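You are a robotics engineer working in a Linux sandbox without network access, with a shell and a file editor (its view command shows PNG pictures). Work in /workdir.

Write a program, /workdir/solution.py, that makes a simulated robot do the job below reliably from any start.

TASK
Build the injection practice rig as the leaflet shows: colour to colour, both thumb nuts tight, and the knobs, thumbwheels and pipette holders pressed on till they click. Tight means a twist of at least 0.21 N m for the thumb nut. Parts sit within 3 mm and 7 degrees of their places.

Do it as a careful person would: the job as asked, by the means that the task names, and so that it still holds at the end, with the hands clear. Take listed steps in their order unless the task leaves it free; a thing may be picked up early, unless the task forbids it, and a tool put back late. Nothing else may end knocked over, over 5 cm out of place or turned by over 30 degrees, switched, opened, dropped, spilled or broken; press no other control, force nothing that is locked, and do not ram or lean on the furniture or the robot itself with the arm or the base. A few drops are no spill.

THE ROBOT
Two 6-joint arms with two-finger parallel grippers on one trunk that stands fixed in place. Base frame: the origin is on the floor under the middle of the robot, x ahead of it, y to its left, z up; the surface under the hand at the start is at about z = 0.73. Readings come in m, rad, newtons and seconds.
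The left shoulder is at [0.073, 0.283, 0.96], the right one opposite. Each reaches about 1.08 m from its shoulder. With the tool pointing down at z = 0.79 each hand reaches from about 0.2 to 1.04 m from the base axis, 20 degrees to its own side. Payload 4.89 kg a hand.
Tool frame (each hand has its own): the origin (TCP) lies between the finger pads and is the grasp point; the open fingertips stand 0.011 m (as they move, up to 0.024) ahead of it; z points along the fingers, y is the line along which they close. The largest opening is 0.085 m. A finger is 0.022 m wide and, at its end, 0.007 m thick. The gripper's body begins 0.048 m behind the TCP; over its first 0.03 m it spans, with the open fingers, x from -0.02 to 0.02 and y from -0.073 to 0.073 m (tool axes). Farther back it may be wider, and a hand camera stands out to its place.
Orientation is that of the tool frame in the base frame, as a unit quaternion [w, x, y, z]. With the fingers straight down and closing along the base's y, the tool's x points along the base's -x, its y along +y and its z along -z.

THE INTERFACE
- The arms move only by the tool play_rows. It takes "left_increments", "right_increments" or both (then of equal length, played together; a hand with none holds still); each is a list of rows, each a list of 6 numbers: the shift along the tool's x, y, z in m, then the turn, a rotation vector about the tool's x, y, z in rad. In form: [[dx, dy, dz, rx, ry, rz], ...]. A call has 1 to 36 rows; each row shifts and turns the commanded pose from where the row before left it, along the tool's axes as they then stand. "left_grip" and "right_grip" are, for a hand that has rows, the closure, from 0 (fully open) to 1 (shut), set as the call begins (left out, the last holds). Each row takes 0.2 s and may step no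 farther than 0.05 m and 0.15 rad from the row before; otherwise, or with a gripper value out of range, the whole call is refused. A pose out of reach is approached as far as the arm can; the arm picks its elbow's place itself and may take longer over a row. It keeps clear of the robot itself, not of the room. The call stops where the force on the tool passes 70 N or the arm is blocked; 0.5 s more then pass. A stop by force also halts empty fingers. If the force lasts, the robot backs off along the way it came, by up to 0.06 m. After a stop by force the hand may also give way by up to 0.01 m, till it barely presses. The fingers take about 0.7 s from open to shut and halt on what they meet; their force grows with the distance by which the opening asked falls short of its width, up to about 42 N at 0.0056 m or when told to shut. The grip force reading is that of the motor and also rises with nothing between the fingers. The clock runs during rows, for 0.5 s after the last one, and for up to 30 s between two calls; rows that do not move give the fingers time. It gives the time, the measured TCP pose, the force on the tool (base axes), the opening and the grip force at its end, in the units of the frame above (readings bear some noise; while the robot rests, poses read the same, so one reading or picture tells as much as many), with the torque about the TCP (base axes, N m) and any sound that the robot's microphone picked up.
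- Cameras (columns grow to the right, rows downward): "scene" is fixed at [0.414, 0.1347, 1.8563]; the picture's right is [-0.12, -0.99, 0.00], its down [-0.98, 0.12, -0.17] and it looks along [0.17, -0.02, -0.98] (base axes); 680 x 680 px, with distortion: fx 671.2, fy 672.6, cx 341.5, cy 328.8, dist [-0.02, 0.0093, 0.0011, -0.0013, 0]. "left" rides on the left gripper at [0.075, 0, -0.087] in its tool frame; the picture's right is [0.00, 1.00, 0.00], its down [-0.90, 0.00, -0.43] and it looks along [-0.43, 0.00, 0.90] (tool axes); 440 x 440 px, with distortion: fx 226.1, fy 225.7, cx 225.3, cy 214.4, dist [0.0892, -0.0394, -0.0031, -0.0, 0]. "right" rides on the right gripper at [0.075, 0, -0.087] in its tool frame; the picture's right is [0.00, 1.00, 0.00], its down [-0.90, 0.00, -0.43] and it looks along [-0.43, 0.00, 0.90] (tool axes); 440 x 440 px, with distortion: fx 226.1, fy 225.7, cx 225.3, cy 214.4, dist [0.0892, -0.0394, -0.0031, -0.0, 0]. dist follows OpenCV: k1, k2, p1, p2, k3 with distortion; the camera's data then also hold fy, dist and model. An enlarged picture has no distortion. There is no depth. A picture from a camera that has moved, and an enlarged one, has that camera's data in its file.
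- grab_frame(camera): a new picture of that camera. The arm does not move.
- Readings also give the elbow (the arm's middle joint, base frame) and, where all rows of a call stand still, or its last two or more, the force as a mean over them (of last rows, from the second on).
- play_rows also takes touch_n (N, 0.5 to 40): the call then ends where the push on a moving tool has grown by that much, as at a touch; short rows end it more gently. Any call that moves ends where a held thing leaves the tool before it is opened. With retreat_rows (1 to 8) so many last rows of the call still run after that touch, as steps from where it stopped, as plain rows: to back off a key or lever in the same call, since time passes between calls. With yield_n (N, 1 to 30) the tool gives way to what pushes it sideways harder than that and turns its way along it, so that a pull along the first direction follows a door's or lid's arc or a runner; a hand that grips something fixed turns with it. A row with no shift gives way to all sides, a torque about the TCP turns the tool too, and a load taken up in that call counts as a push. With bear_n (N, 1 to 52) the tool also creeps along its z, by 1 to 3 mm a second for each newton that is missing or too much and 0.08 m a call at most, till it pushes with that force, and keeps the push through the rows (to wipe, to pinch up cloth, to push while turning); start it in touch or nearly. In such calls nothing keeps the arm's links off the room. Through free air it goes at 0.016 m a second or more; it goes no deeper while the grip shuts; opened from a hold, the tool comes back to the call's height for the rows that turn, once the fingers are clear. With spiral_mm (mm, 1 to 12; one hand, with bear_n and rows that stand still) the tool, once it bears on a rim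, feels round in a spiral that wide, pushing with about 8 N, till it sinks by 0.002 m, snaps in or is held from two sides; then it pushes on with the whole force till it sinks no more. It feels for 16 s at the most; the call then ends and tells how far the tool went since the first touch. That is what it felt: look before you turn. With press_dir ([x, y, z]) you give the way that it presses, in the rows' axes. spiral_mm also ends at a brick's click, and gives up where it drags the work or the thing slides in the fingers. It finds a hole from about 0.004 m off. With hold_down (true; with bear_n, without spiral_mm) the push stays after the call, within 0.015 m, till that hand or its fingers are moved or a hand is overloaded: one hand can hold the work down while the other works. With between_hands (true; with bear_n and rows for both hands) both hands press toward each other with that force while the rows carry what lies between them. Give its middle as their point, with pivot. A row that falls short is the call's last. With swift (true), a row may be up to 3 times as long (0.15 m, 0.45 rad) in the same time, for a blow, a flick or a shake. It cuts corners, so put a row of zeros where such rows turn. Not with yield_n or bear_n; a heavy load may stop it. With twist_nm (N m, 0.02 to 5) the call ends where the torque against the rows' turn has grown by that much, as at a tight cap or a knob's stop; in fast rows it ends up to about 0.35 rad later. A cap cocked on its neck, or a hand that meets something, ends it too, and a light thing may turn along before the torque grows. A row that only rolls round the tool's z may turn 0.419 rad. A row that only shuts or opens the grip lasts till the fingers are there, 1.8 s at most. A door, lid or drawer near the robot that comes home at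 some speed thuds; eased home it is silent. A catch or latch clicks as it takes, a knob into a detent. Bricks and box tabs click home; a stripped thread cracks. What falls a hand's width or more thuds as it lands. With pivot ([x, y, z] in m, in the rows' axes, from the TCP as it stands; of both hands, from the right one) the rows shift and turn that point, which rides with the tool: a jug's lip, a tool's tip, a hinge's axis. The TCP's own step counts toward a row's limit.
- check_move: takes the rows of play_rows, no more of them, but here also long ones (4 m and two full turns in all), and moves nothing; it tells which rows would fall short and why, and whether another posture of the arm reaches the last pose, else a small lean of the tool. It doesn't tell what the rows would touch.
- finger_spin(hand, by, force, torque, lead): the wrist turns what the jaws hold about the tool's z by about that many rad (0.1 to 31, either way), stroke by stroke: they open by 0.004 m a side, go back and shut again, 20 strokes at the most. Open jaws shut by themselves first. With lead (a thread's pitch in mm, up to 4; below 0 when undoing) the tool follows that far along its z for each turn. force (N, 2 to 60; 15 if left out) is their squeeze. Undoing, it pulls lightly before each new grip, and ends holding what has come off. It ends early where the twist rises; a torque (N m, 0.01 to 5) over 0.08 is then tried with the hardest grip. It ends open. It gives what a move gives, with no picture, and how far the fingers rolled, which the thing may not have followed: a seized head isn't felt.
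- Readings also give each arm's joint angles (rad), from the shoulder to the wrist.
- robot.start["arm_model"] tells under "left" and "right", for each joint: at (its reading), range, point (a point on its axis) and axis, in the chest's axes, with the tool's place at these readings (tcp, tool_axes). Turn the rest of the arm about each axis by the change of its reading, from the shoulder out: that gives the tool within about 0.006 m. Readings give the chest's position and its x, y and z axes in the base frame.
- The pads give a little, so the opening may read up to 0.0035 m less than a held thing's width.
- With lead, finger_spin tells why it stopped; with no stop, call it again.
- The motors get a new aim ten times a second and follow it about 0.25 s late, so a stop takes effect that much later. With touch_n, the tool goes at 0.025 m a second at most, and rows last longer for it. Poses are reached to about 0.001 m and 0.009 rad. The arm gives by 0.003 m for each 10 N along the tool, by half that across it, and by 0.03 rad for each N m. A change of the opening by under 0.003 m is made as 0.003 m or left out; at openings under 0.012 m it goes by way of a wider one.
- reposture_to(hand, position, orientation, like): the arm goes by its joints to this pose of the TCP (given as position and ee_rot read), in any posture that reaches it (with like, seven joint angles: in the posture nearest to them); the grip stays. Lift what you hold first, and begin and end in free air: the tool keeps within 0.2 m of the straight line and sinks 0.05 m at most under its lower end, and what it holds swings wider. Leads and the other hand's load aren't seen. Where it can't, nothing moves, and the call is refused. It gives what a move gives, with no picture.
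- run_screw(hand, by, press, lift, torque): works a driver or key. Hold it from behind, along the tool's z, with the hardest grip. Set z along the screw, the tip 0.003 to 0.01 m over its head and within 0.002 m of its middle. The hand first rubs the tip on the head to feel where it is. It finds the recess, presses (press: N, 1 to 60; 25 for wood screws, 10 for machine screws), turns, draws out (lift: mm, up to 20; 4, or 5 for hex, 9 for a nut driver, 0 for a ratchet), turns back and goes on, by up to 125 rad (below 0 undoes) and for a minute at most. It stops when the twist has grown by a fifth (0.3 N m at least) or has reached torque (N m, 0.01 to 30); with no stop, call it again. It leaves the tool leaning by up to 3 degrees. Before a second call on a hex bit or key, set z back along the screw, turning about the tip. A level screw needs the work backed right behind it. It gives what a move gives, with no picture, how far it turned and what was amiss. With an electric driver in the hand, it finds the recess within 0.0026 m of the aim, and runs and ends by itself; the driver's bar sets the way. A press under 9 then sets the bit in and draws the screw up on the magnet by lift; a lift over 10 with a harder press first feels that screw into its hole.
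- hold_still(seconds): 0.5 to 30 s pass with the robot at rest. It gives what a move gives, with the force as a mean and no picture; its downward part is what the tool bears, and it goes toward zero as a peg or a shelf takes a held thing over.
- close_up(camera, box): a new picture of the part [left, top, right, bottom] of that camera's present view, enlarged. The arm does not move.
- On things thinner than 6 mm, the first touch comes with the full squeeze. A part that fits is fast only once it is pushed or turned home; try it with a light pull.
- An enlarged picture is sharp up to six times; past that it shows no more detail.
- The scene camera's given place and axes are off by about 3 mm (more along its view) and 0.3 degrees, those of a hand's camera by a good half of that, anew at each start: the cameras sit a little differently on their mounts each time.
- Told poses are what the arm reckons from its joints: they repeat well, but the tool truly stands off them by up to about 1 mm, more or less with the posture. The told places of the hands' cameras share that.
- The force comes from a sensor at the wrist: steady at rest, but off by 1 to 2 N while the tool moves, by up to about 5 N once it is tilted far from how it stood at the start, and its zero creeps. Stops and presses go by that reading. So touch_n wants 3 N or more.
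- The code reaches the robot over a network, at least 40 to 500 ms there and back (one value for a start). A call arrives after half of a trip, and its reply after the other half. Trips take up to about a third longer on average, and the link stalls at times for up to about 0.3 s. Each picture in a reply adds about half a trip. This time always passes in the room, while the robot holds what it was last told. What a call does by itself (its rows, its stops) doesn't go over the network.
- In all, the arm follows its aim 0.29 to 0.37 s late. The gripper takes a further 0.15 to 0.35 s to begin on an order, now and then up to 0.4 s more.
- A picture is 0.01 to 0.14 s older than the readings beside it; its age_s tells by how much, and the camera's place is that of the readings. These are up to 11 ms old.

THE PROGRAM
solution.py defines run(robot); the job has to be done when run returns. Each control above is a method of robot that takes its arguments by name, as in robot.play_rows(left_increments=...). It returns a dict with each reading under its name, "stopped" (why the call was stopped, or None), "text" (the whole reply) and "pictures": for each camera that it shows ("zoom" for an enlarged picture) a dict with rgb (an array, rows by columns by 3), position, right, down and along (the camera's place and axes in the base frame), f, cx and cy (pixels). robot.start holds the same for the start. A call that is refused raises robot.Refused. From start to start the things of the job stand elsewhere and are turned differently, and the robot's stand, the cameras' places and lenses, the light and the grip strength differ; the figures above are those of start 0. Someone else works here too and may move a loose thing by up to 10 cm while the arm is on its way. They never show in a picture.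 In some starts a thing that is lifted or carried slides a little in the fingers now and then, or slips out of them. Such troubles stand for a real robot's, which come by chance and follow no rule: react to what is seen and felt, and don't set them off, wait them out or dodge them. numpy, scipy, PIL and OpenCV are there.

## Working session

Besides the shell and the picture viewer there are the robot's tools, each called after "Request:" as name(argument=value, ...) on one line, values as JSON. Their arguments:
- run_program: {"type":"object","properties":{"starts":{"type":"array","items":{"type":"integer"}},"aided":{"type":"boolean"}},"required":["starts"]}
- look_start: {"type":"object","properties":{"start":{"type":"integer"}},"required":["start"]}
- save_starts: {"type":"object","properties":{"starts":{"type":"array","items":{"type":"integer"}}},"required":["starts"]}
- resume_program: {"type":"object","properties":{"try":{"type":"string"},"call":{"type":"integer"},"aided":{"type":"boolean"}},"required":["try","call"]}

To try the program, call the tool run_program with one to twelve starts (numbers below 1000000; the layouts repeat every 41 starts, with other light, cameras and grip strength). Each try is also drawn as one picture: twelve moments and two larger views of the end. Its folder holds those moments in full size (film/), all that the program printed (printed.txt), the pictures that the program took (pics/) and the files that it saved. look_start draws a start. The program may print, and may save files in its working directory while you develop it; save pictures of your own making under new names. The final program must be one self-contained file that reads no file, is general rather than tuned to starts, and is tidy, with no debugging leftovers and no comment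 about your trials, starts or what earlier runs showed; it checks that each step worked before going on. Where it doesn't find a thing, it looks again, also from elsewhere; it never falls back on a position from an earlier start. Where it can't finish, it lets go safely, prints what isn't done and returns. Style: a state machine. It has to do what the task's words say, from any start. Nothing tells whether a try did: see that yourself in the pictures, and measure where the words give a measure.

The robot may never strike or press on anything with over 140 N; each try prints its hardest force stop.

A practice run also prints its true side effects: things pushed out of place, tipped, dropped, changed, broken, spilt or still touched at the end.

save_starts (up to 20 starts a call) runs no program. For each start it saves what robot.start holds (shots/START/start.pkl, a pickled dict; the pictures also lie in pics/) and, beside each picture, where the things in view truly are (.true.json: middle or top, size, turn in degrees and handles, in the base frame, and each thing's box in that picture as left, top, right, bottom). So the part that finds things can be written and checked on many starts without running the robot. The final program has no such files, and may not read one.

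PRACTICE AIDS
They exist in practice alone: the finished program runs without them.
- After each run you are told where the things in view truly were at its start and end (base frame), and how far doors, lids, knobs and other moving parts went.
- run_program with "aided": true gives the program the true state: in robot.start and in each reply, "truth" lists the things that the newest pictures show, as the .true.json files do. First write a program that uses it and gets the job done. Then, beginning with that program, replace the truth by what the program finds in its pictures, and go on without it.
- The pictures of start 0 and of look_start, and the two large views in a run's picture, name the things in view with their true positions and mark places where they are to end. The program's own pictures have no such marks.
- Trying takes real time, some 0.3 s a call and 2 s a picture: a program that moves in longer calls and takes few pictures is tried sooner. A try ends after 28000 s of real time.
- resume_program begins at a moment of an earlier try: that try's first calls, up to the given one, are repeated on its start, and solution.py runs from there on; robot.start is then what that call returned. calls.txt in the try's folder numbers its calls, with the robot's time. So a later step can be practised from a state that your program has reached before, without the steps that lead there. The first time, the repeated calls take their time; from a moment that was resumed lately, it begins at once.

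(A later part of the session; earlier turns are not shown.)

```bash
cd /workdir && cat src/55_plan.py src/35_find.py
```

```text
# ---------------------------------------------------------------- choosing how to take a part

HOVER = 0.05
TILTS = np.arange(-45, 66, 5) * DEG
QUARTERS = np.arange(4) * np.pi / 2


class Pinch:
    """Two opposite sides of a part, as a frame in it whose y runs from the one to the other and whose z is about up."""

    def __init__(self, kind, turn):
        self.frame = pose(*kind.shape.middle) @ turn
        self.half = norm(turn[:3, :3].T * kind.half, axis=1).round(5)
        self.width = 2 * self.half[1]
        self.touched = tuple((np.abs(turn[2, :3]) * kind.half[2] if kind.is_round else self.half).round(5))
        if kind.is_round and abs(turn[2, 1]) > 0.5:
            self.width = kind.shape.skin[:, 2].max() + 0.0007
            self.frame[2, 3] = self.width / 2
        self.is_upright = turn[2, 2] > 0.5
        self.deepest = kind.shape.middle[2] - kind.grip if self.is_upright else min(self.half[2] - 0.002, 0.01)

    @classmethod
    def all_of(cls, kind, frame, step):
        """The pinches that a part offers as it lies; on a round one, so many degrees apart."""
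        up = frame[2, :3]
        first = np.arctan2(up[1], up[0]) if kind.is_round else 0
        turns = [pose(yaw=first + yaw) for yaw in (np.arange(0, 360, step) * DEG if kind.is_round else QUARTERS)]
        turns += [pose(yaw=first) @ twist([0, 0, 0, roll, 0, 0]) for roll in QUARTERS[1::2]]
        turns = [turn @ pitch(quarter) for turn in turns for quarter in QUARTERS]
        return [cls(kind, turn) for turn in turns if up @ turn[:3, 2] > 0.55 and abs(up @ turn[:3, 1]) < 0.68]


@functools.lru_cache(maxsize=None)
def pinching_tool(width, touched, tilt, shift, depth):
    """The tool in a pinch's frame, with the fingertips' lower corner so deep; and how far the pads then reach over the part."""
    tool = DOWN @ pitch(tilt)
    corner = np.array([-0.011 * np.sign(tilt), 0, fingertip(width)])
    tool[:3, 3] = shift - apply(tool, corner * (min(0.7, 2 * abs(tilt)), 1, 1))[0], 0, -depth - apply(tool, corner)[2]
    face = apply(inv(tool), np.array(list(itertools.product(np.linspace(-1, 1, 13), [0], np.linspace(-1, 1, 5)))) * touched)
    return tool, np.minimum(0.011 - np.abs(face[:, 0]), corner[2] - face[:, 2]).max()


class Grasp:
    """A way to take a part: the tool in its frame, the opening and the direction for coming in, and where it is to be put."""

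    def __init__(self, arm, pinch, tool, skew, opening):
        self.arm, self.pinch, self.width, self.opening = arm, pinch, pinch.width, min(opening, FULL_OPENING)
        self.tool = pinch.frame @ about(tool[:3, 3] + fingertip(pinch.width) * tool[:3, 2], pose(yaw=skew)) @ tool
        self.held = inv(pinch.frame @ tool)
        self.way = self.spot = None

    def turn_in_part(self, angle):
        self.pinch.frame, self.tool = pose(yaw=angle) @ self.pinch.frame, pose(yaw=angle) @ self.tool
        self.held = self.held @ pose(yaw=-angle)

    def backed(self, frame, distance):
        return pose(*(distance * self.way)) @ frame @ self.tool


def crowding(gap):
    return 1 - min(gap, 0.008) / 0.008


class Planner:
    """Finds a grasp that brings a part straight to its seat, or else to a free spot where it lies better."""

    def __init__(self, room, arms, thing, seat=None, failed=()):
        self.room, self.arms, self.thing, self.kind, self.seat, self.failed = room, arms, thing, thing.kind, seat, failed

    def way_in(self, grasp, frame):
        """How crowded it is round a grasp, and the direction from which the hand comes; None if it cannot get there."""
        tool = frame @ grasp.tool

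        def gap(shift):
            return self.room.clearance(grasp.arm, pose(*shift) @ tool, grasp.opening, [self.thing])

        if gap(0 * UP) > 0.0005:
            steep = UP - tool[:3, 1] * tool[2, 1]
            for way in (steep / norm(steep), -tool[:3, 2]):
                least = min(gap(way * distance) for distance in (0.005, 0.025, HOVER))
                if least > 0.0005:
                    return crowding(least), way
        return None

    def ways_on(self, arm, held, opening):
        """The turns in which the held part can stand on its seat, each after its cost; best first."""
        kind, ways = self.kind, []
        first = yaw_of(self.seat) - tool_angles(self.seat @ inv(held))[0]
        for turn in first + np.arange(0, 360, 15) * DEG if kind.is_round else (0,):
            tool = raised(self.seat, kind.spare + 0.001) @ pose(yaw=turn) @ inv(held)
            gaps = (self.room.clearance(arm, raised(tool, height), opening, [self.thing]) for height in (0, 0.007, kind.depth + 0.03))
            if next(gaps) > 0 and (gap := min(gaps)) > 0.001:
                ways.append((crowding(gap) + 0.1 * abs(arm.posture(tool)[3]), turn))
        return sorted(ways)

    def choices(self, frame, purpose, limit):
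        """The grasps that cost less than the limit for a purpose, cheapest first, whether there is room for them or not."""
        kind, priced = self.kind, []
        skews = [0] if kind.is_round else np.array([0, -10, 10, -20, 20]) * DEG
        ways = [(25 * abs(shift) + 40 * rise + 3 * abs(skew) + 25 * (0.014 - room), shift, rise, skew, room)
                for shift in (0, -0.005, 0.005, -0.01, 0.01, -0.02, 0.02) for rise in (0, 0.003, 0.007, 0.013)
                for skew in skews for room in (0.014, 0.007)]
        is_cramped = self.room.to_fixtures(apply(frame, kind.shape.skin)) < 0.05
        for pinch, tilt in itertools.product(Pinch.all_of(kind, frame, 5 if is_cramped else 15), TILTS):
            hand = frame @ pinch.frame @ pitch(-tilt)
            price = 0.5 * lean_of(hand) + abs(hand[2, 1]) + 5 * abs(pinch.width - 2 * kind.half[:2].min())
            price += sum(apart(hand, tool) < 0.05 and norm(untwist(inv(hand @ DOWN) @ tool)[3:]) < 0.4 for tool in self.failed)
            if lean_of(hand) > 66 * DEG or price > limit or purpose(pinch, tilt, 0, 0) == np.inf:
                continue
            for cost, shift, rise, skew, room in ways:
                tool, bite = pinching_tool(pinch.width, pinch.touched, tilt, shift, pinch.deepest - rise)
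                span = pinch.width / np.cos(skew) + 0.022 * abs(np.tan(skew))
                cost += price + purpose(pinch, tilt, shift, skew) + 80 * max(0.008 - bite, 0)
                if bite > 0.003 and span + 0.006 < FULL_OPENING and cost < limit:
                    priced += [(cost + 0.2 * i, arm, pinch, tool, skew, span + room) for i, arm in enumerate(self.arms)]
        return sorted(priced, key=lambda choice: choice[0])

    def grasps(self, frame, purpose, sequel, limit):
        """The grasps for which there is room, about best first; sequel gives the cost of what follows."""
        ready = []
        for number, (cost, *choice) in enumerate(self.choices(frame, purpose, limit)):
            while ready and ready[0][0] < cost + 0.3:
                yield heapq.heappop(ready)[2]
            grasp = Grasp(*choice)
            found = self.way_in(grasp, frame)
            if found and hand_shape(round(grasp.width / MM) + 4).distance(apply(grasp.held, self.kind.shape.skin)) > 0:
                cost += found[0] + sequel(grasp) + 0.05 * abs(grasp.arm.posture(frame @ grasp.tool)[3])
                grasp.way = found[1]
                if cost < np.inf:
                    heapq.heappush(ready, (cost, number, grasp))
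        yield from (grasp for _, _, grasp in sorted(ready))

    def direct(self, frame, limit=1.3):
        """A grasp with which the part can go straight onto its seat."""
        costs = {}

        def purpose(pinch, tilt, shift, skew):
            suits = pinch.is_upright and abs(tilt) <= self.kind.slant and not skew and not (shift and self.kind is NUT)
            off_centre = abs(shift * pinch.frame[0, 0] - self.kind.button[0]) if self.kind.button and not self.kind.is_round else 0
            return abs(tilt) + 50 * off_centre if suits else np.inf

        def sequel(grasp):
            key = grasp.arm, *grasp.held[:3, 2 * self.kind.is_round:].round(5).ravel()
            if key not in costs:
                ways = [(0, 0)] if self.seat is None else self.ways_on(grasp.arm, grasp.held, grasp.width + 0.008)
                costs[key] = ways[0][0] if ways else np.inf
            return costs[key]

        return next(self.grasps(frame, purpose, sequel, limit), None)

    def lie(self, grasp, is_turning):
        """The part as it would lie on the bench's origin after this grasp: as it was, or rolled by a quarter turn."""
        turn = grasp.pinch.frame
        if is_turning:
            turn = turn @ pitch(-np.sign(turn[:3, 0] @ grasp.tool[:3, 2]) * np.pi / 2)
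        lie = upended(self.kind.up if turn[2, 2] > 0.5 else turn[:3, 2]) @ pose(*-self.kind.shape.middle)
        return raised(lie, BENCH_Z - apply(lie, self.kind.shape.skin)[:, 2].min())

    def shifting(self, frame, is_turning, limit=3):
        """Grasps that can put the part down elsewhere: as it lies, or rolled by a quarter turn towards upright."""
        def purpose(pinch, tilt, *_):
            if not is_turning:
                return 0.5 * abs(tilt) + 0.5 * (1 - pinch.frame[2, 2]) - 0.5 * (1 - round(frame[2, 2]))
            after, rise = tilt - np.sign(tilt) * np.pi / 2, -np.sign(tilt) * pinch.frame[2, 0] - pinch.frame[2, 2]
            if rise > 0.5 and TILTS[0] - 0.01 < after < TILTS[-1] + 0.01:
                return 2 * abs(max(tilt, after) - 55 * DEG) + 0.15 * pinch.half[0] / pinch.half[2] - 0.5 * abs(tilt)
            return np.inf

        def sequel(grasp):
            hand = apply(self.lie(grasp, is_turning) @ inv(grasp.held), hand_shape(round(grasp.width / MM)).skin)
            return 0 if hand[:, 2].min() > BENCH_Z + 0.0015 else np.inf

        return self.grasps(frame, purpose, sequel, limit)

    def is_handy(self, frame):
        """Whether the next move would be an easy one for a part that lay so."""
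        if frame[2, 2] > 0.5:
            slacks = (pose(0.008, 0, 0, 0.1), pose(-0.004, 0.007), pose(-0.004, -0.007, 0, -0.1))
            return all(self.direct(about(frame[:3, 3], slack) @ frame, 0.8) for slack in slacks)
        return next(self.shifting(frame, True, 1.3), None) is not None

    def free_spot(self, grasp, is_turning=False):
        """A clear place on the bench, roomy and near, where this grasp can put the part and the next one can take it."""
        room, lie, now = self.room, self.lie(grasp, is_turning), self.thing.frame @ inv(grasp.held)
        size = norm(apply(lie, self.kind.shape.skin)[:, :2], axis=1).max()
        wanted = size + (0.03 if lie[2, 2] > 0.5 and not is_turning else 0.08)
        places = []
        for x, y in itertools.product(np.arange(0.08, 0.5, 0.03), np.arange(0.04, 0.66, 0.03)):
            place = apply(room.bench, [(x, y, 0.002)])
            gap = min(room.to_things(place, [self.thing], wanted), room.to_fixtures(place), x - 0.02)
            if gap > min(size, 0.045) + 0.01:
                places.append((norm(place[0, :2] - now[:2, 3]) - 20 * gap, *place[0, :2]))
        facing = tool_angles(now)[0] - tool_angles(lie @ inv(grasp.held))[0]
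        spots = (pose(x, y, 0, facing + turn * DEG) @ lie for _, x, y in sorted(places)[:60]
                 for turn in (0, 40, -40, 80, -80, 130, -130, 180))
        skin = apply(grasp.held, self.kind.shape.skin)
        spots = (spot for spot in spots if all(room.clearance(grasp.arm, raised(spot @ inv(grasp.held), height), grasp.width + 0.012,
                                                              [self.thing], skin) > 0.005 for height in (0, HOVER)))
        return next(filter(self.is_handy, itertools.islice(spots, 0, 120, 3)), None)

    def relay(self):
        """A grasp and a spot that leave the part nearer to upright, or at least easier to take."""
        frame = self.thing.frame
        for is_turning in (True, False) if frame[2, 2] < 0.7 else (False,):
            for grasp in itertools.islice(self.shifting(frame, is_turning), 0, 24, 4):
                grasp.spot = self.free_spot(grasp, is_turning)
                if grasp.spot is not None:
                    return grasp
        return None

    def drag(self):
        """For a part that no grasp gets at: an arm, its pose with the shut fingertips on the part, and a free way to draw it."""
        room, thing, shape = self.room, self.thing, self.kind.shape
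        skin = apply(raised(thing.frame, 0.002), shape.skin)
        top = np.array([*thing.centre[:2], apply(thing.frame, shape.hulls[0])[:, 2].max()])

        def gap(way):
            return min(room.to_things(skin + way, [thing]), room.to_fixtures(skin + way))

        def is_free(arm, tool, *shifts):
            return all(room.clearance(arm, pose(*shift) @ tool, 0, [thing]) > 0.003 for shift in shifts)

        points = top + np.array([(0, 0, 0), *around(0.55 * self.kind.half[:2].min(), 0, 4)])
        hands = ((arm, tool_pose(point, yaw, tilt) @ pose(0.011 * np.sign(tilt), 0, -fingertip(0))) for tilt in sorted(TILTS, key=abs)
                 for point in points for yaw in np.arange(0, 360, 10) * DEG for arm in self.arms)
        hands = list(itertools.islice((hand for hand in hands if is_free(*hand, 0 * UP, 0.025 * UP)), 40))
        ways = np.vstack([around(length, 0, 24) for length in (0.03, 0.06, 0.1, 0.14)])
        ways = ways[apply(inv(room.bench), top + ways)[:, 0] > 0.06]
        for way in sorted(ways, key=lambda way: 0.3 * way[0] - gap(way)):
            path = np.linspace(0 * way, way, 9)[1:]
            for arm, tool in hands if min(map(gap, path)) > min(gap(0 * way), 0.002) - 0.001 else ():
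                if is_free(arm, tool, *path, way + 0.025 * UP):
                    return arm, tool, way
        return None


# ---------------------------------------------------------------- finding parts

LEVEL = (3, 3, 0.01, 0.01, 0.01, 10)
ANYHOW = (3, 3, 3, 10, 10, 10)


def best_first(matches):
    return sorted(matches, key=lambda m: -m.evidence)


def refined(views, kind, frame, spread, known, reaches=(3.5, 2.5, 1.7, 1.2, 0.8, 0.6)):
    """The match that a fit from this pose comes to; the spread is meant along the base's axes."""
    shape, centre = kind.shape, apply(frame, kind.shape.middle)
    near = [(other, place) for other, place in known if norm(place[:2, 3] - centre[:2]) < other.reach + shape.reach + 0.06]
    scale = kind.cell / 0.0015
    return Match(views, shape, fit(views, shape, frame, spread, np.multiply(reaches, scale), near, pose(*centre)), near, max(0.7, reaches[-1] * scale))


def level_matches(views, kind, frames, known):
    """Fits that keep the height and the lean of these poses, also from the turns in which the kind looks much the same."""
    return best_first(refined(views, kind, frame @ pose(yaw=turn), LEVEL, known) for frame in frames for turn in kind.doubles)


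def find_bench(views):
    frames = Layer(views, (0.55, 0.15, BENCH_Z), 0.8, BENCH.cell).search(BENCH, 1, np.arange(-20, 20, 0.7) * DEG)
    return fit(views, BENCH.shape, frames[0], (10, 10, 0.1, 0.01, 0.01, 1), (10, 6, 4, 4))


def find_leaflet(views, bench):
    layer = Layer(views, apply(bench, [0.58, 0.37, LEAFLET.face]), 0.15, LEAFLET.cell)
    frames = [fit(views, LEAFLET.shape, frame @ pose(y=slide), (5, 20, 0.1, 0.01, 0.01, 1), (12, 6, 4, 4))
              for frame in layer.search(LEAFLET, 8, yaw_of(bench) + np.arange(-18, 18, 0.7) * DEG) for slide in (-0.016, 0, 0.016)]
    return max(frames, key=lambda frame: Match(views, LEAFLET.shape, frame, reach=4).merit)


class Survey:
    """Views of a stretch of the bench, in which things that stand upright are sought."""

    def __init__(self, views, middle, half):
        self.views, self.middle, self.half, self.layers = views, middle, half, {}

    def matches(self, kind, count, known):
        layer = Layer(self.views, (*self.middle[:2], BENCH_Z + kind.face), self.half, kind.cell)
        return level_matches(self.views, kind, self.layers.setdefault((kind.face, kind.cell), layer).search(kind, count), known)

    def best(self, kind, known=()):
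        match = self.matches(kind, 4, known)[0]
        if match.merit < 0.4:
            raise Trouble(f"the {kind.name} is not in sight")
        return match.frame


def find_racked(views, kind, rack):
    """The pose of a pipette holder on one end of the rack."""
    ends = [rack @ pose(yaw=flip) @ pose(-0.095, 0, 0.0583) for flip in (0, np.pi)]
    frames = [frame @ pitch(4 * DEG) for end in ends for frame in
              Layer(views, apply(end, kind.face * UP), 0.04, kind.cell).search(kind, 2, yaw_of(end) + np.arange(-15, 16, 5) * DEG)]
    return best_first(refined(views, kind, frame, LEVEL, ()) for frame in frames)[0].frame


def find_held(views, kind, tool, held):
    """The match for a part in the fingers: either about as it was taken, or slid down between them."""
    ranked = []
    for slide in (0, 0.003, 0.006, 0.009, 0.012, 0.015):
        spread = (0.3, 0.5, 2, 0.5, 2, 0.5) if slide else (1.5, 0.5, 0.2, 0.5, 0.7, 0.5)
        match = Match(views, kind.shape, fit(views, kind.shape, raised(tool @ held, -slide), spread, (2, 1.2, 0.7, 0.5, 0.4), (), tool), (), 0.4)
        aside = norm(match.centre[:2] - apply(tool @ held, kind.shape.middle)[:2])
        ranked.append((match.merit - 0.04 * bool(slide) - 0.01 * (aside / MM) ** 2, match))
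    return max(ranked, key=lambda pair: pair[0])[1]


def settled(views, kind, match, known):
    """A match's pose, laid exactly flat where it nearly is so. A riser is the same either way up."""
    middle, frame = kind.shape.middle, match.frame
    if kind is RISER and frame[2, 2] < 0:
        frame = frame @ about(middle, DOWN)
    up = frame[2, :3]
    flat = up * (1, 1, 0) if kind.is_round and abs(up[2]) < 0.5 else np.round(up)
    if up @ flat < np.cos(4 * DEG) * norm(flat):
        return frame
    level = about(match.centre, upended(frame[:3, :3] @ flat)) @ frame
    height = apply(level, kind.shape.skin)[:, 2].min() - BENCH_Z
    if height < 0.003:
        level = refined(views, kind, raised(level, -height), LEVEL, known)
    else:
        level = refined(views, kind, level, (3, 3, 3, 0.01, 0.01, 10), known)
    return level.frame if level.merit > match.merit - 0.04 else frame


def find_near(views, kind, frame, half, known, count=1):
    """Matches for a thing that lies as it did, but may have been shifted and turned."""
    centre = apply(frame, kind.shape.middle)
    found = Pile(views, kind.shape, centre, half, known).search([(frame[2, :3], centre[2])], 45, count)
    return level_matches(views, kind, [frame, *distinct(kind, found, count + 1, 1)], known)


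def find_anyhow(views, kind, middle, half, known, guesses=()):
    """Matches for a thing that may lie in any way on the bench or on the known things, or stand upright at any height."""
    pile = Pile(views, kind.shape, middle, half, known)
    lies = [(UP, BENCH_Z + level * pile.cell) for level in range(4, len(pile.maps) - 4, 2)]
    for lean in np.arange(0, 181, 15) * DEG:
        count = 1 if kind.is_round else max(1, 4 * round(6 * np.sin(lean)))
        lies += [(np.array(up), None) for up in around(np.sin(lean), np.cos(lean), count)]
    frames = [*guesses, *distinct(kind, pile.search(lies, 30, 2), 32, 6 if half > 0.03 else 20)]
    matches = best_first(refined(views, kind, frame, ANYHOW, known) for frame in frames)
    flips = np.c_[np.zeros((5, 3)), [(180, 0, 0), (0, 180, 0), (0, 0, 180), (90, 0, 0), (-90, 0, 0)]] * DEG
    jolts = np.vstack([np.eye(6), -np.eye(6)]) * np.repeat([0.005, 0.3], 3)
    for changes, count in ((flips, 3), (jolts, 2), (flips, 1)):
        frames = [match.frame @ about(kind.shape.middle, twist(change)) for match in matches[:count] for change in changes]
        matches = best_first(matches + [refined(views, kind, frame, ANYHOW, known) for frame in frames])
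    return matches


def distinct(kind, frames, count, each):
    """The first few poses that differ from each other, with at most so many at each place."""
    kept = []
    for frame in frames:
        centre = apply(frame, kind.shape.middle)
        near = [np.diag(frame[:3, :3].T @ other[:3, :3]) for other, place in kept if norm(centre - place) < 0.012]
        if len(near) < each and all((same[2] if kind.is_round else np.abs(same).min()) < 0.93 for same in near):
            kept.append((frame, centre))
        if len(kept) == count:
            break
    return [frame for frame, _ in kept]
```

View /workdir/runs/029_start12/film.png

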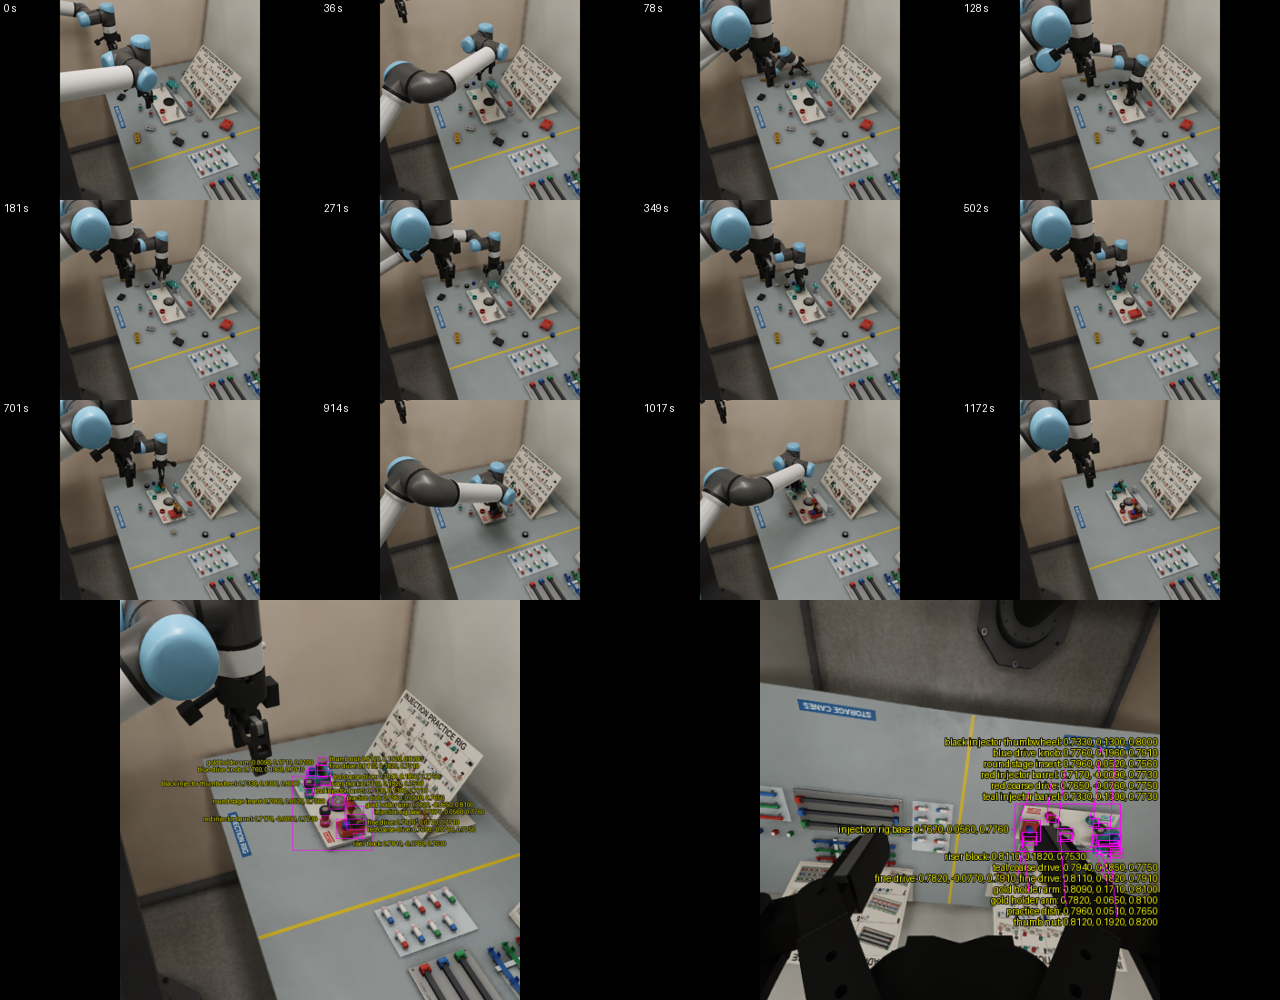

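```bash
cd /workdir && for s in 0 1 2 12; do echo "#### $s"; awk '/^==/{step=$0} (step ~ /gold/ && /verify|lowered/) || (step ~ /holder/ && /support|verify/) || /inspect .*holder/ {split(step,a," "); print a[7],a[8],a[11],$0}' runs/029_start$s/trace.txt | cut -c1-150; done; cat runs/029_start0/printed.txt | head -30; ls runs/029_start0 | grep -v "^t[0-9]"
```

```text
#### 0
gold arm teal    92 lowered shift [0.2 0.1 -1.0 -0.2 0.3 0.2] shorts=[1.0]
gold arm teal    93 verify merit 0.90/144 shift [-0.1 -0.0 0.6 -0.0 -0.2 -0.1]
gold arm red    99 lowered shift [0.2 -0.5 -1.0 0.3 0.4 -0.2] shorts=[1.0]
gold arm red   100 verify merit 0.91/128 shift [-0.3 0.3 0.6 0.0 0.3 0.4]
teal pipette the   158 support merit 0.86/105 shift [-0.1 -0.2 0.0 -0.0 -0.0 -0.0]
teal pipette the   161 verify merit 0.87/121 shift [-0.8 -0.0 0.1 0.1 0.1 0.3]
red pipette the   167 support merit 0.88/119 shift [0.2 0.8 0.0 0.0 0.0 -3.1]
red pipette the   170 verify merit 0.87/81 shift [0.8 0.3 0.1 -0.0 -0.1 0.0]
None     210 inspect teal pipette holder merit 0.86/279 shift [0.1 -0.2 1.8 0.4 0.1 -0.3]
None     214 inspect red pipette holder merit 0.84/235 shift [-0.6 0.7 2.9 -0.4 1.5 0.1]
#### 1
gold arm teal    68 lowered shift [0.3 -0.5 -1.1 -0.0 -0.4 0.6] shorts=[13.1 1.1]
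gold arm teal    69 verify merit 0.92/131 shift [0.0 0.0 0.6 -0.1 0.4 -0.5]
gold arm red    75 lowered shift [0.0 -0.3 -1.0 -0.5 -0.1 0.3] shorts=[12.7 1.0]
gold arm red    76 verify merit 0.93/141 shift [0.1 -0.3 0.5 0.1 -0.1 -0.4]
teal pipette the   167 support merit 0.88/132 shift [-0.0 -1.1 -0.0 -0.0 -0.0 2.1]
teal pipette the   171 verify merit 0.88/121 shift [-0.5 -0.4 0.1 0.1 0.1 1.2]
red pipette the   177 support merit 0.89/128 shift [-0.1 0.2 -0.0 -0.0 -0.0 -0.8]
red pipette the   180 verify merit 0.90/121 shift [-0.7 -0.1 0.0 0.1 -0.2 0.3]
None     216 inspect teal pipette holder merit 0.84/263 shift [-0.0 1.3 1.1 0.1 1.3 1.5]
None     220 inspect red pipette holder merit 0.89/243 shift [-0.2 0.2 0.2 0.1 0.8 -0.2]
#### 2
gold arm teal    78 lowered shift [-1.6 0.7 -0.8 0.0 0.3 -0.2] shorts=[12.9 0.8]
gold arm teal    79 verify merit 0.93/138 shift [0.9 0.2 0.5 -0.1 -0.3 0.2]
gold arm red    85 lowered shift [0.4 0.1 -0.8 -0.2 -0.2 0.1] shorts=[12.6 0.8]
gold arm red    86 verify merit 0.91/125 shift [-0.4 -0.1 0.6 0.0 0.4 -0.1]
teal pipette the   153 support merit 0.92/142 shift [0.0 -0.1 0.0 0.0 0.0 0.2]
teal pipette the   157 verify merit 0.88/81 shift [0.5 -0.1 0.2 0.0 -0.0 0.3]
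red pipette the   163 support merit 0.91/118 shift [0.8 -0.3 0.0 0.0 0.0 -0.1]
red pipette the   166 verify merit 0.90/121 shift [-0.3 -0.0 0.1 -0.1 0.6 0.5]
None     202 inspect teal pipette holder merit 0.90/270 shift [-0.3 0.9 0.5 -0.2 0.3 -0.1]
None     206 inspect red pipette holder merit 0.88/270 shift [-0.1 0.1 0.6 0.5 0.6 0.6]
#### 12
gold arm teal    91 lowered shift [0.3 -0.7 -0.8 -0.2 0.1 0.3] shorts=[12.7 0.8]
gold arm teal    92 verify merit 0.91/130 shift [0.5 0.7 0.5 -0.0 0.3 -0.2]
gold arm red    98 lowered shift [-0.5 -0.1 -0.6 -0.2 -0.3 0.1] shorts=[12.4 0.6]
gold arm red    99 verify merit 0.91/123 shift [-0.8 -0.0 0.5 0.0 0.3 -0.1]
teal pipette the   153 support merit 0.88/115 shift [0.1 0.8 -0.0 -0.0 -0.0 -0.4]
teal pipette the   156 verify merit 0.84/121 shift [-0.6 0.1 0.1 0.0 0.1 0.0]
red pipette the   162 support merit 0.52/107 shift [0.1 -0.9 -0.0 -0.0 -0.0 0.3]
red pipette the   167 verify merit 0.82/120 shift [-0.8 1.9 0.1 -0.2 -0.2 -0.1]
None     205 inspect teal pipette holder merit 0.85/277 shift [0.5 -0.0 0.8 0.3 1.1 -0.0]
None     209 inspect red pipette holder merit 0.84/241 shift [-0.1 1.5 0.1 -0.4 0.1 0.5]
The rig is built.
calls.txt
film
film.png
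moves.txt
pics
printed.txt
solution.py
states.txt
trace.txt
```

```bash
cd /workdir && cat src/30_vision.py
```

```text
# ---------------------------------------------------------------- pictures

HUES = {"red": 30, "gold": 76, "teal": 200, "blue": 254, "pink": 0}


def likeness(rgb, colour):
    """How well pixels match a named colour, from 0 to 1."""
    red, green, blue = np.moveaxis(rgb, -1, 0)
    value = np.maximum(np.maximum(red, green), blue)
    a, b = (red - green) / (value + 10), ((red + green) / 2 - blue) / (value + 10)
    vivid = np.clip((np.hypot(a, b) - 0.18) / 0.11, 0, 1)
    if colour == "grey":
        return (1 - vivid) * np.clip((value - 50) / 30, 0, 1)
    if colour == "black":
        return (1 - vivid) * np.clip((140 - value) / 50, 0, 1)
    return vivid * np.clip((30 - np.abs(wrap(np.arctan2(b, a) - HUES[colour] * DEG)) / DEG) / 12, 0, 1)


def camera_pose(picture):
    frame = pose(*picture["position"])
    frame[:3, :3] = Rotation.from_matrix(np.stack([picture[k] for k in ("right", "down", "along")], 1)).as_matrix()
    return frame


def sample(image, pixels):
    pixels = pixels.astype(np.float32)
    return cv2.remap(image, pixels[..., 0], pixels[..., 1], cv2.INTER_LINEAR, borderMode=cv2.BORDER_REPLICATE)


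class View:
    """An undistorted picture, the place of its camera, and the shapes that rode in front of it."""

    def __init__(self, picture, arm=None, riders=()):
        self.told, self.arm, self.riders = camera_pose(picture), arm, list(riders)
        self.f, self.centre = picture["f"], np.array([picture["cx"], picture["cy"]])
        self.image = cv2.GaussianBlur(picture["rgb"].astype(np.float32), (0, 0), 0.7)
        self.size = len(self.image)
        self.cache = {}

    @property
    def camera(self):
        return self.told @ self.arm.correction if self.arm else self.told

    def project(self, points):
        seen = apply(inv(self.camera), points)
        depth = np.maximum(seen[:, 2], 1e-3)
        return seen[:, :2] / depth[:, None] * self.f + self.centre, depth

    def rays(self, pixels):
        return np.concatenate([(pixels - self.centre) / self.f, np.ones(pixels.shape[:-1] + (1,))], -1)

    def shows(self, points, blockers, own=()):
        """Which of the points are in the picture, and hidden neither by the blockers nor by their own shape."""
        eye = self.camera[:3, 3]
        pixels, depth = self.project(points)
        shown = (depth > 0.02) & (pixels > 5).all(1) & (pixels < self.size - 6).all(1)
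        for screens, grow in ((own, -0.00015), (self.riders, 0.0005), (blockers, 0.0005)):
            for shape, frame in screens:
                if shown.any():
                    inward = inv(frame)
                    shown[shown] = ~shape.hides(apply(inward, eye), apply(inward, points[shown]), grow)
        return shown

    def edges(self, shape, frame, reach, blockers):
        """Seeks the picture's edge within reach of each edge point of a shape.

        Gives the points, the way in which they would move across their edges (pixels per m), the offsets
        found (pixels), the clearness of each edge (0 to 1), each point's share where several coincide, and the scale.
        """
        camera = self.camera
        points, tangents = shape.outline(apply(inv(frame), camera[:3, 3]))
        shown = self.shows(apply(frame, points), blockers, [(shape, frame)])
        if shown.sum() < 4:
            return None
        points, tangents = apply(frame, points[shown]), tangents[shown] @ frame[:3, :3].T
        pixels, depth = self.project(points)
        along = self.project(points + 1e-4 * tangents)[0] - pixels
        along /= norm(along, axis=1, keepdims=True) + 1e-12
        across = np.c_[-along[:, 1], along[:, 0]]
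        scale = self.f / np.median(depth)
        span = int(max(2, np.ceil(reach * scale)))
        steps = np.arange(-span - 2, span + 3)
        line = pixels[:, None] + steps[:, None] * across[:, None]
        profile = sum(sample(self.image, line + k * along[:, None]) for k in (-1.5, 0, 1.5)) / 3
        slope = norm(profile[:, 2:] - profile[:, :-2], axis=2) / (profile.mean((1, 2))[:, None] + 25)
        a, b, c = slope[:, :-2], slope[:, 1:-1], slope[:, 2:]
        merit = np.where((b >= a) & (b > c), b / (b + 0.15), 0) * np.exp(-(steps[2:-2] / (span + 1)) ** 2)
        best = np.arange(len(merit)), merit.argmax(1)
        a, b, c = a[best], b[best], c[best]
        offset = np.clip(steps[2:-2][best[1]] + 0.5 * (a - c) / np.minimum(a - 2 * b + c, -1e-6), -span - 1, span + 1)
        clear = np.clip((b - 0.025) / 0.07, 0, 1) * (merit[best] > 0) * (1 - (offset / (span + 1)) ** 2) ** 2
        ways = np.c_[across * self.f, -(across * (pixels - self.centre)).sum(1)] / depth[:, None] @ camera[:3, :3].T
        share = 1 / np.maximum(1 - cdist(pixels, pixels) / (0.8 * shape.step * MM * scale), 0).sum(1)
        return points, ways, offset, clear, share, scale

    def field(self, name, cell):
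        """One feature for the search, smoothed to a cell's width and halved in size."""
        if name not in self.cache:
            self.cache[name] = self.feature(name)
        if (name, cell) not in self.cache:
            ray = self.camera[:3, :3] @ self.rays(np.full(2, self.size / 2))
            width = max(0.4 * cell * self.f * max(-ray[2], 0.3) / (self.camera[2, 3] - BENCH_Z), 0.5)
            self.cache[name, cell] = cv2.GaussianBlur(self.cache[name], (0, 0), width) * np.float32(5 * width if name == "edges" else 1)
        return self.cache[name, cell]

    def feature(self, name):
        half = (self.size // 2,) * 2
        if name == "open":
            grid = np.stack(np.meshgrid(*[(np.arange(44) + 0.5) * self.size / 44] * 2), -1).reshape(-1, 2)
            far, eye = apply(self.camera, self.rays(grid)), self.camera[:3, 3]
            hidden = far[:, 2] > eye[2] - 0.3
            for shape, frame in self.riders:
                hidden |= shape.hides(apply(inv(frame), eye), apply(inv(frame), far), 0.001)
            return cv2.resize((~hidden).reshape(44, 44).astype(np.float32), half)
        if name != "edges":
            return likeness(cv2.resize(self.image, half, interpolation=cv2.INTER_AREA), name)
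        smooth = cv2.GaussianBlur(self.image, (0, 0), 0.7)
        gx, gy = cv2.Sobel(smooth, -1, 1, 0, scale=0.25), cv2.Sobel(smooth, -1, 0, 1, scale=0.25)
        xx, xy, yy = (gx * gx).sum(2), (gx * gy).sum(2), (gy * gy).sum(2)
        strength = np.sqrt(xx + yy) / (smooth.mean(2) + 25)
        angle = 0.5 * np.arctan2(2 * xy, xx - yy)
        across = np.stack([np.cos(angle), np.sin(angle)], -1)
        grid = np.stack(np.meshgrid(*[np.arange(self.size, dtype=np.float32)] * 2), -1)
        crest = (strength >= sample(strength, grid + across)) & (strength > sample(strength, grid - across))
        normal = np.dstack([across * self.f, -(across * (grid - self.centre)).sum(2)]) @ self.camera[:2, :3].T
        double = 2 * np.arctan2(normal[..., 1], normal[..., 0])
        amount = crest * np.clip((strength - 0.015) / 0.08, 0, 1)
        edges = np.dstack([amount * np.cos(double), amount * np.sin(double)]).astype(np.float32)
        return cv2.resize(edges, half, interpolation=cv2.INTER_AREA)


# ---------------------------------------------------------------- finding and measuring

class Layer:
    """Several views laid over each other on one level plane, as a square map in which shapes are sought."""

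    def __init__(self, views, middle, half, cell):
        self.views, self.cell = views, cell
        self.size = 2 * int(half / cell) + 1
        self.corner = np.array(middle) - np.array([1, 1, 0]) * (self.size // 2) * cell
        self.maps = {}

    def map(self, name):
        if name not in self.maps:
            total, weights = 0.0, 1e-3
            for view in self.views:
                inward = inv(view.camera)
                lens = np.array([[view.f, 0, view.centre[0] - 0.5], [0, view.f, view.centre[1] - 0.5], [0, 0, 2]])
                warp = lens @ np.c_[inward[:3, :2] * self.cell, apply(inward, self.corner)]
                weight, value = (cv2.warpPerspective(view.field(n, self.cell), warp, (self.size, self.size),
                                                     flags=cv2.INTER_LINEAR | cv2.WARP_INVERSE_MAP) for n in ("open", name))
                weight = weight[..., None] ** 2
                total, weights = total + weight * np.atleast_3d(value), weights + weight
            mean = total / weights
            self.maps[name] = mean / np.maximum(norm(mean, axis=2, keepdims=True), 1)
        return self.maps[name]

    def headings(self):
        """For each of eight headings, a map of how clearly an edge runs that way."""
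        edges = self.map("edges")
        return [-edges[..., 0] * np.float32(np.cos(a)) - edges[..., 1] * np.float32(np.sin(a)) for a in np.arange(8) * np.pi / 4]

    def search(self, kind, count, yaws=None):
        """The likeliest poses of a kind whose face lies in this layer."""
        shape = kind.shape
        on_face = (np.abs(shape.points[:, 2] - kind.face) < 1.7 * self.cell) & (np.abs(shape.tangents[:, 2]) < 0.1)
        keep = np.flatnonzero(on_face)[::max(1, on_face.sum() // 60)]
        points, headings = shape.points[keep], np.arctan2(shape.tangents[keep, 1], shape.tangents[keep, 0])
        spots = [(c, p) for c, group in shape.spots for p in group if abs(p[2] - kind.face) < 0.0105]
        extent = norm(shape.points[:, :2], axis=1).max()
        margin = int(extent / self.cell) + 2

        def padded(image, share):
            return np.pad((image * share * 20000).astype(np.int16), margin)

        share = (0.65 if spots else 1.0) / len(points)
        bins = [padded(image, share) for image in self.headings()]
        colours = {c: padded(self.map(c)[..., 0], 0.35 / len(spots)) for c in {c for c, _ in spots}}
        if yaws is None:
            yaws = np.linspace(0, kind.turn, int(kind.turn * extent / (2 * self.cell)) + 1, endpoint=False)
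        best, best_yaw = np.zeros((self.size, self.size), np.int16), np.zeros((self.size, self.size), np.float32)
        for yaw in yaws:
            score = np.zeros_like(best)
            images = [bins[i] for i in np.rint((headings + yaw) * 8 / np.pi).astype(int) % 8] + [colours[c] for c, _ in spots]
            cells = np.rint(apply(pose(yaw=yaw), [*points, *(p for _, p in spots)]) / self.cell).astype(int) + margin
            for image, (x, y, _) in zip(images, cells):
                score += image[y:y + self.size, x:x + self.size]
            best_yaw[score > best] = yaw
            np.maximum(best, score, out=best)
        found = []
        for _ in range(count):
            y, x = np.unravel_index(best.argmax(), best.shape)
            found.append(pose(*(self.corner + (x * self.cell, y * self.cell, -kind.face)), best_yaw[y, x]))
            cv2.circle(best, (int(x), int(y)), 6, 0, -1)
        return found


class Pile:
    """Layers at all heights over one patch, and the relief of the known things on it: for a shape that may lie anyhow."""

    def __init__(self, views, shape, middle, half, known, cell=0.002):
        self.shape, self.cell = shape, cell
        self.margin = int(norm(shape.skin - shape.middle, axis=1).max() / cell) + 2
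        self.count = 2 * int(half / cell) + 1
        half = (self.count // 2 + self.margin + 0.5) * cell
        self.ground = Layer(views, (*middle[:2], BENCH_Z), half, cell)
        self.relief = self.relief_of(known)
        self.colours = sorted({colour for colour, _ in shape.spots})
        levels = max(self.relief.max(), round((middle[2] - BENCH_Z) / cell)) + min(2 * self.margin, 36)
        self.maps = np.zeros((levels, 8 + len(self.colours), *self.relief.shape), np.int8)
        for level, maps in enumerate(self.maps):
            layer = Layer(views, (*middle[:2], BENCH_Z + level * cell), half, cell)
            maps[:] = 100 * np.array(layer.headings() + [layer.map(colour)[..., 0] for colour in self.colours])

    def relief_of(self, known):
        """The height, in cells, at which a thing would come to lie on each cell; it passes under what overhangs."""
        relief = np.zeros((self.ground.size,) * 2, np.int16)
        hulls = [(apply(frame, hull) - self.ground.corner) / self.cell for shape, frame in known for hull in shape.hulls]
        for hull in sorted(hulls, key=lambda h: h[:, 2].min()):
            outline = cv2.convexHull(np.rint(hull[:, :2]).astype(np.int32))
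            top = cv2.fillConvexPoly(np.zeros_like(relief), outline, round(hull[:, 2].max()))
            np.maximum(relief, top, out=relief, where=relief > hull[:, 2].min() - 0.016 / self.cell)
        return relief

    def template(self, up):
        """With this direction of the shape up, from its middle: edges that show from above, their headings, and its underside."""
        shape, turn = self.shape, upended(up)[:3, :3]
        eye = shape.middle + 0.3 * np.asarray(up)
        points, tangents = shape.outline(eye)
        keep = np.flatnonzero(~shape.hides(eye, points, -0.00015) & (np.abs(tangents @ up) < 0.75))
        flat = (points[keep] @ turn.T)[:, :2]
        shares = np.cumsum(1 / np.maximum(1 - cdist(flat, flat) / 0.003, 0).sum(1))
        keep = keep[np.searchsorted(shares, (np.arange(48) + 0.5) / 48 * shares[-1])]
        tangents = tangents[keep] @ turn.T
        under = shape.skin[~shape.hides(2 * shape.middle - eye, shape.skin, -0.0005)]
        under = (under[::len(under) // 70 + 1] - shape.middle) @ turn.T
        under[:, :2] *= np.maximum(1 - self.cell / (norm(under[:, :2], axis=1, keepdims=True) + 1e-9), 0)
        return (points[keep] - shape.middle) @ turn.T, np.arctan2(tangents[:, 1], tangents[:, 0]), under

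    def search(self, lies, turns, count):
        """The likeliest poses, best first. A lie is the shape's direction that is up, and the height of its middle (None: on the relief)."""
        size, margin, cell = self.ground.size, self.margin, self.cell
        rows, columns = np.mgrid[:self.count, :self.count] + margin
        stride = self.maps[0].size
        flat = np.pad(self.maps.ravel(), (margin * stride, 2 * margin * stride))
        found = []
        for up, height in lies:
            points, headings, under = self.template(up)
            spots = apply(upended(up), np.vstack([group for _, group in self.shape.spots]) - self.shape.middle)
            colours = [8 + self.colours.index(colour) for colour, group in self.shape.spots for _ in group]
            for yaw in np.arange(turns) * 2 * np.pi / turns:
                turn = pose(yaw=yaw)
                level = np.full(rows.shape, 0 if height is None else round((height - BENCH_Z) / cell), np.int16)
                for x, y, z in np.rint(apply(turn, under) / cell).astype(int).tolist() if height is None else ():
                    np.maximum(level, self.relief[y + margin:, x + margin:][:self.count, :self.count] - z, out=level)
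                cells = (level.astype(int) * stride + (rows - margin) * size + columns - margin).ravel()
                channels = np.r_[np.rint((headings + yaw) * 8 / np.pi).astype(int) % 8, colours]
                starts = (np.rint(apply(turn, np.vstack([points, spots])) / cell).astype(int) + margin) @ (1, size, stride)
                votes = np.array([flat[start:].take(cells, mode="clip") for start in starts + channels * size ** 2])
                score = sum(share / len(part) * part.sum(0, np.int16) for share, part in zip((0.007, 0.003), np.split(votes, [len(points)])))
                score = score.reshape(rows.shape)
                for _ in range(count):
                    y, x = np.unravel_index(score.argmax(), score.shape)
                    place = self.ground.corner + cell * np.array([x + margin, y + margin, level[y, x]])
                    found.append((score[y, x], pose(*place, yaw) @ upended(up) @ pose(*-self.shape.middle)))
                    cv2.circle(score, (int(x), int(y)), 8, 0, -1)
        return [frame for _, frame in sorted(found, key=lambda f: -f[0])]


def fit(views, shape, frame, spread, reaches, blockers=(), axes=None):
    """Moves a shape till its edges lie on those of the views. Spread tells, in mm and degrees about the axes, how far it may be off."""
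    axes = frame if axes is None else axes
    stiffness = np.diag(1 / (np.array(spread) * np.repeat([MM, DEG], 3)) ** 2)
    change, moved = np.zeros(6), frame
    for reach in reaches:
        normal, pull = stiffness.copy(), -stiffness @ change
        for view in views:
            seen = view.edges(shape, moved, reach * MM, blockers)
            if seen:
                slopes, offset, weight = equations(seen, axes)
                normal += slopes.T @ (slopes * weight[:, None])
                pull += slopes.T @ (weight * offset)
        change = change + np.linalg.solve(normal, pull)
        moved = axes @ twist(change) @ inv(axes) @ frame
    return moved


def equations(seen, axes):
    """For edges that were seen: how they move with a shift and turn about the axes, how far they are off, and their weights."""
    points, ways, offset, clear, share, scale = seen
    ways = ways @ axes[:3, :3]
    weight = clear / (0.5 + (0.00015 * scale) ** 2) * min(1, 30 / (clear.sum() + 1))
    return np.c_[ways, np.cross(apply(inv(axes), points), ways)], offset, weight


class Match:
    """How well views bear a pose out: merit from 0 to 1, and evidence, which also grows with the length of edge that shows."""

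    def __init__(self, views, shape, frame, blockers=(), reach=0.7):
        self.frame, self.centre = frame, apply(frame, shape.middle)
        clear, self.extent, colours = 0.0, 0.0, [[]]
        for view in views:
            seen = view.edges(shape, frame, reach * MM, blockers)
            if seen:
                clear, self.extent = clear + seen[3] @ seen[4], self.extent + seen[4].sum()
                for colour, points in shape.spots:
                    own = [(shape, frame)] if shape.distance(points[:1]) > 0 else []
                    points = points[view.shows(apply(frame, points), blockers, own)]
                    if len(points):
                        colours.append(likeness(sample(view.image, view.project(apply(frame, points))[0][None])[0], colour))
        colours = np.concatenate(colours)
        self.merit = clear / (self.extent + 4) * min(0.3 + 1.4 * (colours.sum() + 0.03) / (len(colours) + 0.1), 1)
        self.evidence = (self.merit - 0.3) * np.sqrt(self.extent)


def calibrate(arm, views, shape, frame, blockers=()):
    """Finds how a hand's camera truly sits, together with the pose of a thing that it saw from several sides."""
    stiffness = 1 / (np.array([20, 20, 0.001, 0.02, 0.02, 5, 2, 2, 2, 0.25, 0.25, 0.25]) * np.repeat([MM, DEG] * 2, 3)) ** 2
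    change, first = np.r_[np.zeros(6), untwist(arm.correction)], frame
    for reach in (5, 4, 3, 2, 1.5, 1, 0.7, 0.7):
        normal, pull = np.diag(stiffness), -stiffness * change
        for view in views:
            seen = view.edges(shape, frame, reach * MM, blockers)
            if seen:
                slopes, offset, weight = equations(seen, frame)
                slopes = np.c_[slopes, -equations(seen, view.camera)[0]]
                normal += slopes.T @ (slopes * weight[:, None])
                pull += slopes.T @ (weight * offset)
        change = change + np.linalg.solve(normal, pull)
        frame, arm.correction = first @ twist(change[:6]), twist(change[6:])
    return frame
```

```bash
cd /workdir && head -12 runs/029_start0/trace.txt | cut -c1-260; sed -n '/171 plan/,/186 /p' runs/029_start0/trace.txt | cut -c1-160; echo; sed -n '/ 88 /,/104 /p' runs/029_start1/trace.txt | cut -c1-160; echo;  sed -n '/^  182 /,/^  187 /p' runs/029_start12/trace.txt | cut -c1-160; head -1 runs/029_start12/trace.txt; grep -c snap runs/029_start0/calls.txt; sed -n 438,442p runs/029_start0/calls.txt | cut -c1-200; cat dev/load.py
```

```text
    1 survey stage ins:85 dish: riser:88,84,84,82,65 teal coar:94,52 red coars:95,48 fine driv:87,82,89,87,50 gold arm:93,82 thumb nut:79,56,73,61,54 knob:90,91,46 teal barr:86 red barre: thumbwhee:93,91,55,47
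      [93.6 0.0 58.3 -6.3 0.0 179.4] [-95.6 1.2 58.3 0.0 4.0 -0.3] missing=['dish', 'red barrel']
== call 38 t=53 cpu=15 real=99 stage insert
    2 plan stage insert left w58 o72 ang [-78.   0.] tcp [-0. -0. 25.]
    3 approach merit 0.72/185
    4 gripped 57.5 left=0.02
    5 in hand merit 0.83/182 shift [0.5 0.4 -0.4 -0.0 -0.6 0.0]
    6 base merit 0.92/331 shift [-0.5 0.3 0.2 -0.0 -0.0 -0.1]
    7 lowered shift [-0.2 0.7 -0.4 0.3 -0.0 -0.4] shorts=[0.4]
    8 verify merit 0.90/153 shift [-0.5 -0.6 0.6 0.6 0.2 -0.0]
== call 52 t=96 cpu=16 real=170 dish
    9 search merit 0.22/38 ev -0.5 alt -0.8 at [76.9 27.6 2.1]
  171 plan teal barrel left w22 o36 ang [115.   0.] tcp [-0.  0. 42.]
  172 approach merit 0.91/102
  173 gripped 22.1 left=-0.15
  174 in hand merit 0.86/90 shift [0.5 0.3 -0.1 0.1 -0.2 0.0]
  175 base merit 0.92/221 shift [0.3 -0.2 0.5 -0.1 -0.0 0.1]
  176 lowered shift [-0.7 0.1 0.1 0.0 -0.0 -0.0] shorts=[-0.1]
  177 verify merit 0.85/83 shift [0.5 -0.1 0.4 0.5 0.4 0.1]
== call 502 t=1227 cpu=157 real=3257 red barrel on the red side
  178 search merit 0.57/59 ev 2.1 alt 0.9 at [55.9 10.1 8.0]
  179 examine merit 0.52/27 ev 1.2 alt 0.6 at [55.6 9.9 1.1] lie=[0.00 0.00 1.00]
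  180 search merit 0.66/52 ev 2.6 alt 2.3 at [48.0 15.0 5.7]
  181 examine merit 0.47/170 ev 2.2 alt 1.1 at [48.5 15.3 1.9] lie=[0.00 0.00 1.00]
  182 search merit 0.73/128 ev 4.9 alt 2.4 at [75.1 -2.9 3.5]
  183 examine merit 0.82/301 ev 9.1 alt 0.7 at [75.4 -3.4 2.4] lie=[-0.00 0.00 1.00]
  184 plan red barrel left w22 o36 ang [160.   0.] tcp [-0.  0. 42.]
  185 approach merit 0.85/102
  186 gripped 22.1 left=0.31

   88 approach merit 0.90/68
   89 gripped 29.6 left=0.06
   90 in hand merit 0.84/67 shift [-0.3 0.5 -0.1 0.3 -0.7 -0.0]
   91 base merit 0.87/281 shift [0.0 -0.4 0.2 0.1 -0.1 0.1]
   92 lowered shift [-0.4 0.5 -9.7 -0.1 -0.7 -0.1] shorts=[5.8 2.3 2.2 2.2]
   93 verify merit 0.40/67 shift [1.0 -0.2 0.2 -0.5 -0.1 0.1]
   94 examine merit 0.84/203 ev 7.7 alt 2.0 at [63.5 42.3 10.0] lie=[0.00 0.00 1.00]
   95 plan thumb nut left w30 o44 ang [124.   0.] tcp [ 0. -0. 27.]
   96 approach merit 0.90/68
   97 gripped 29.6 left=0.31
   98 in hand merit 0.75/66 shift [-0.2 0.2 0.5 -0.1 -0.3 -0.0]
   99 base merit 0.88/281 shift [0.1 -0.2 0.1 0.1 -0.0 0.1]
  100 lowered shift [0.4 0.4 -10.9 0.3 -1.4 0.9] shorts=[3.5 3.5 3.4]
  101 verify merit 0.36/67 shift [0.4 0.2 -0.2 0.9 1.9 0.5]
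  102 examine merit 0.79/204 ev 6.9 alt 2.8 at [63.4 42.3 10.0] lie=[-0.00 0.00 1.00]
  103 plan thumb nut left w30 o44 ang [132.   0.] tcp [ 0. -0. 27.]
  104 approach merit 0.88/68

  182 plan thumbwheel left w34 o48 ang [57.  0.] tcp [ 0.  0. 26.]
  183 approach merit 0.00/90
  184 search merit 0.87/195 ev 8.0 alt 4.8 at [76.1 35.6 0.9]
  185 examine merit 0.87/300 ev 10.0 alt 4.7 at [76.1 35.5 0.9] lie=[-0.01 0.01 1.00]
  186 plan thumbwheel left w34 o48 ang [121.   4.] tcp [-0.  0. 27.]
  187 approach merit 0.87/104
    1 survey stage ins:86,51 dish:88,88,47 riser:93,76,85,72,51 teal coar:92,54 red coars:96,50,45 fine driv:88,85,81,76,55 gold arm:92,97,56,55,53 thumb nut:72,67,65,49 knob:90,88 teal barr:79 red barre:81 thumbwhee:94,87
0
438 1093.8 s play_rows
439 1096.8 s play_rows
440 1099.0 s play_rows
441 1101.4 s play_rows
442 1103.4 s play_rows
UPTO='60'
exec(open('/workdir/dev/core.py').read())
import json,io,zlib,base64
np.set_printoptions(precision=2,suppress=True,linewidth=170)
_KINDS = {k.name: k for v in list(globals().values()) for k in (v.values() if isinstance(v, dict) and v is not globals() else [v]) if isinstance(k, Kind)}
Job.trace=lambda *a,**k: None
def rundir(p): return sorted(glob.glob('/workdir/runs/'+p+'*'))[0]
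def states(p): return [l.split() for l in open(rundir(p)+'/states.txt')]
def jobof(row):
    class U(pickle.Unpickler):
        def persistent_load(s, p): return {'kind': lambda: _KINDS[p[1]], 'robot': lambda: None, 'cls': lambda: globals()[p[1]]}[p[0]]()
    return U(io.BytesIO(zlib.decompress(base64.b64decode(row[3])))).load()
def picnums(p): return sorted(int(f.split('/')[-1].split('_')[0]) for f in glob.glob(rundir(p)+'/pics/*_zoom.png'))
def viewof(p,n,arm,opening):
    f=glob.glob(rundir(p)+f'/pics/*{n:03d}_zoom.png')[0]; j=json.load(open(f[:-3]+'json')); j['rgb']=cv2.imread(f)[:,:,::-1]
    v=View(j,arm); v.tool=v.told@inv(arm.mount); v.riders=[(hand_shape(round(opening/MM)),v.tool)]; return v
U6=np.repeat([MM,DEG],3)
@functools.lru_cache(None)
def _cams(p): return {n: np.array(json.load(open(glob.glob(rundir(p)+f'/pics/*{n:03d}_zoom.json')[0]))['position']) for n in picnums(p)}
def pics_at(p,arm): return [n for n,c in _cams(p).items() if norm(c-(arm.tool@arm.mount)[:3,3])<0.0007]
```

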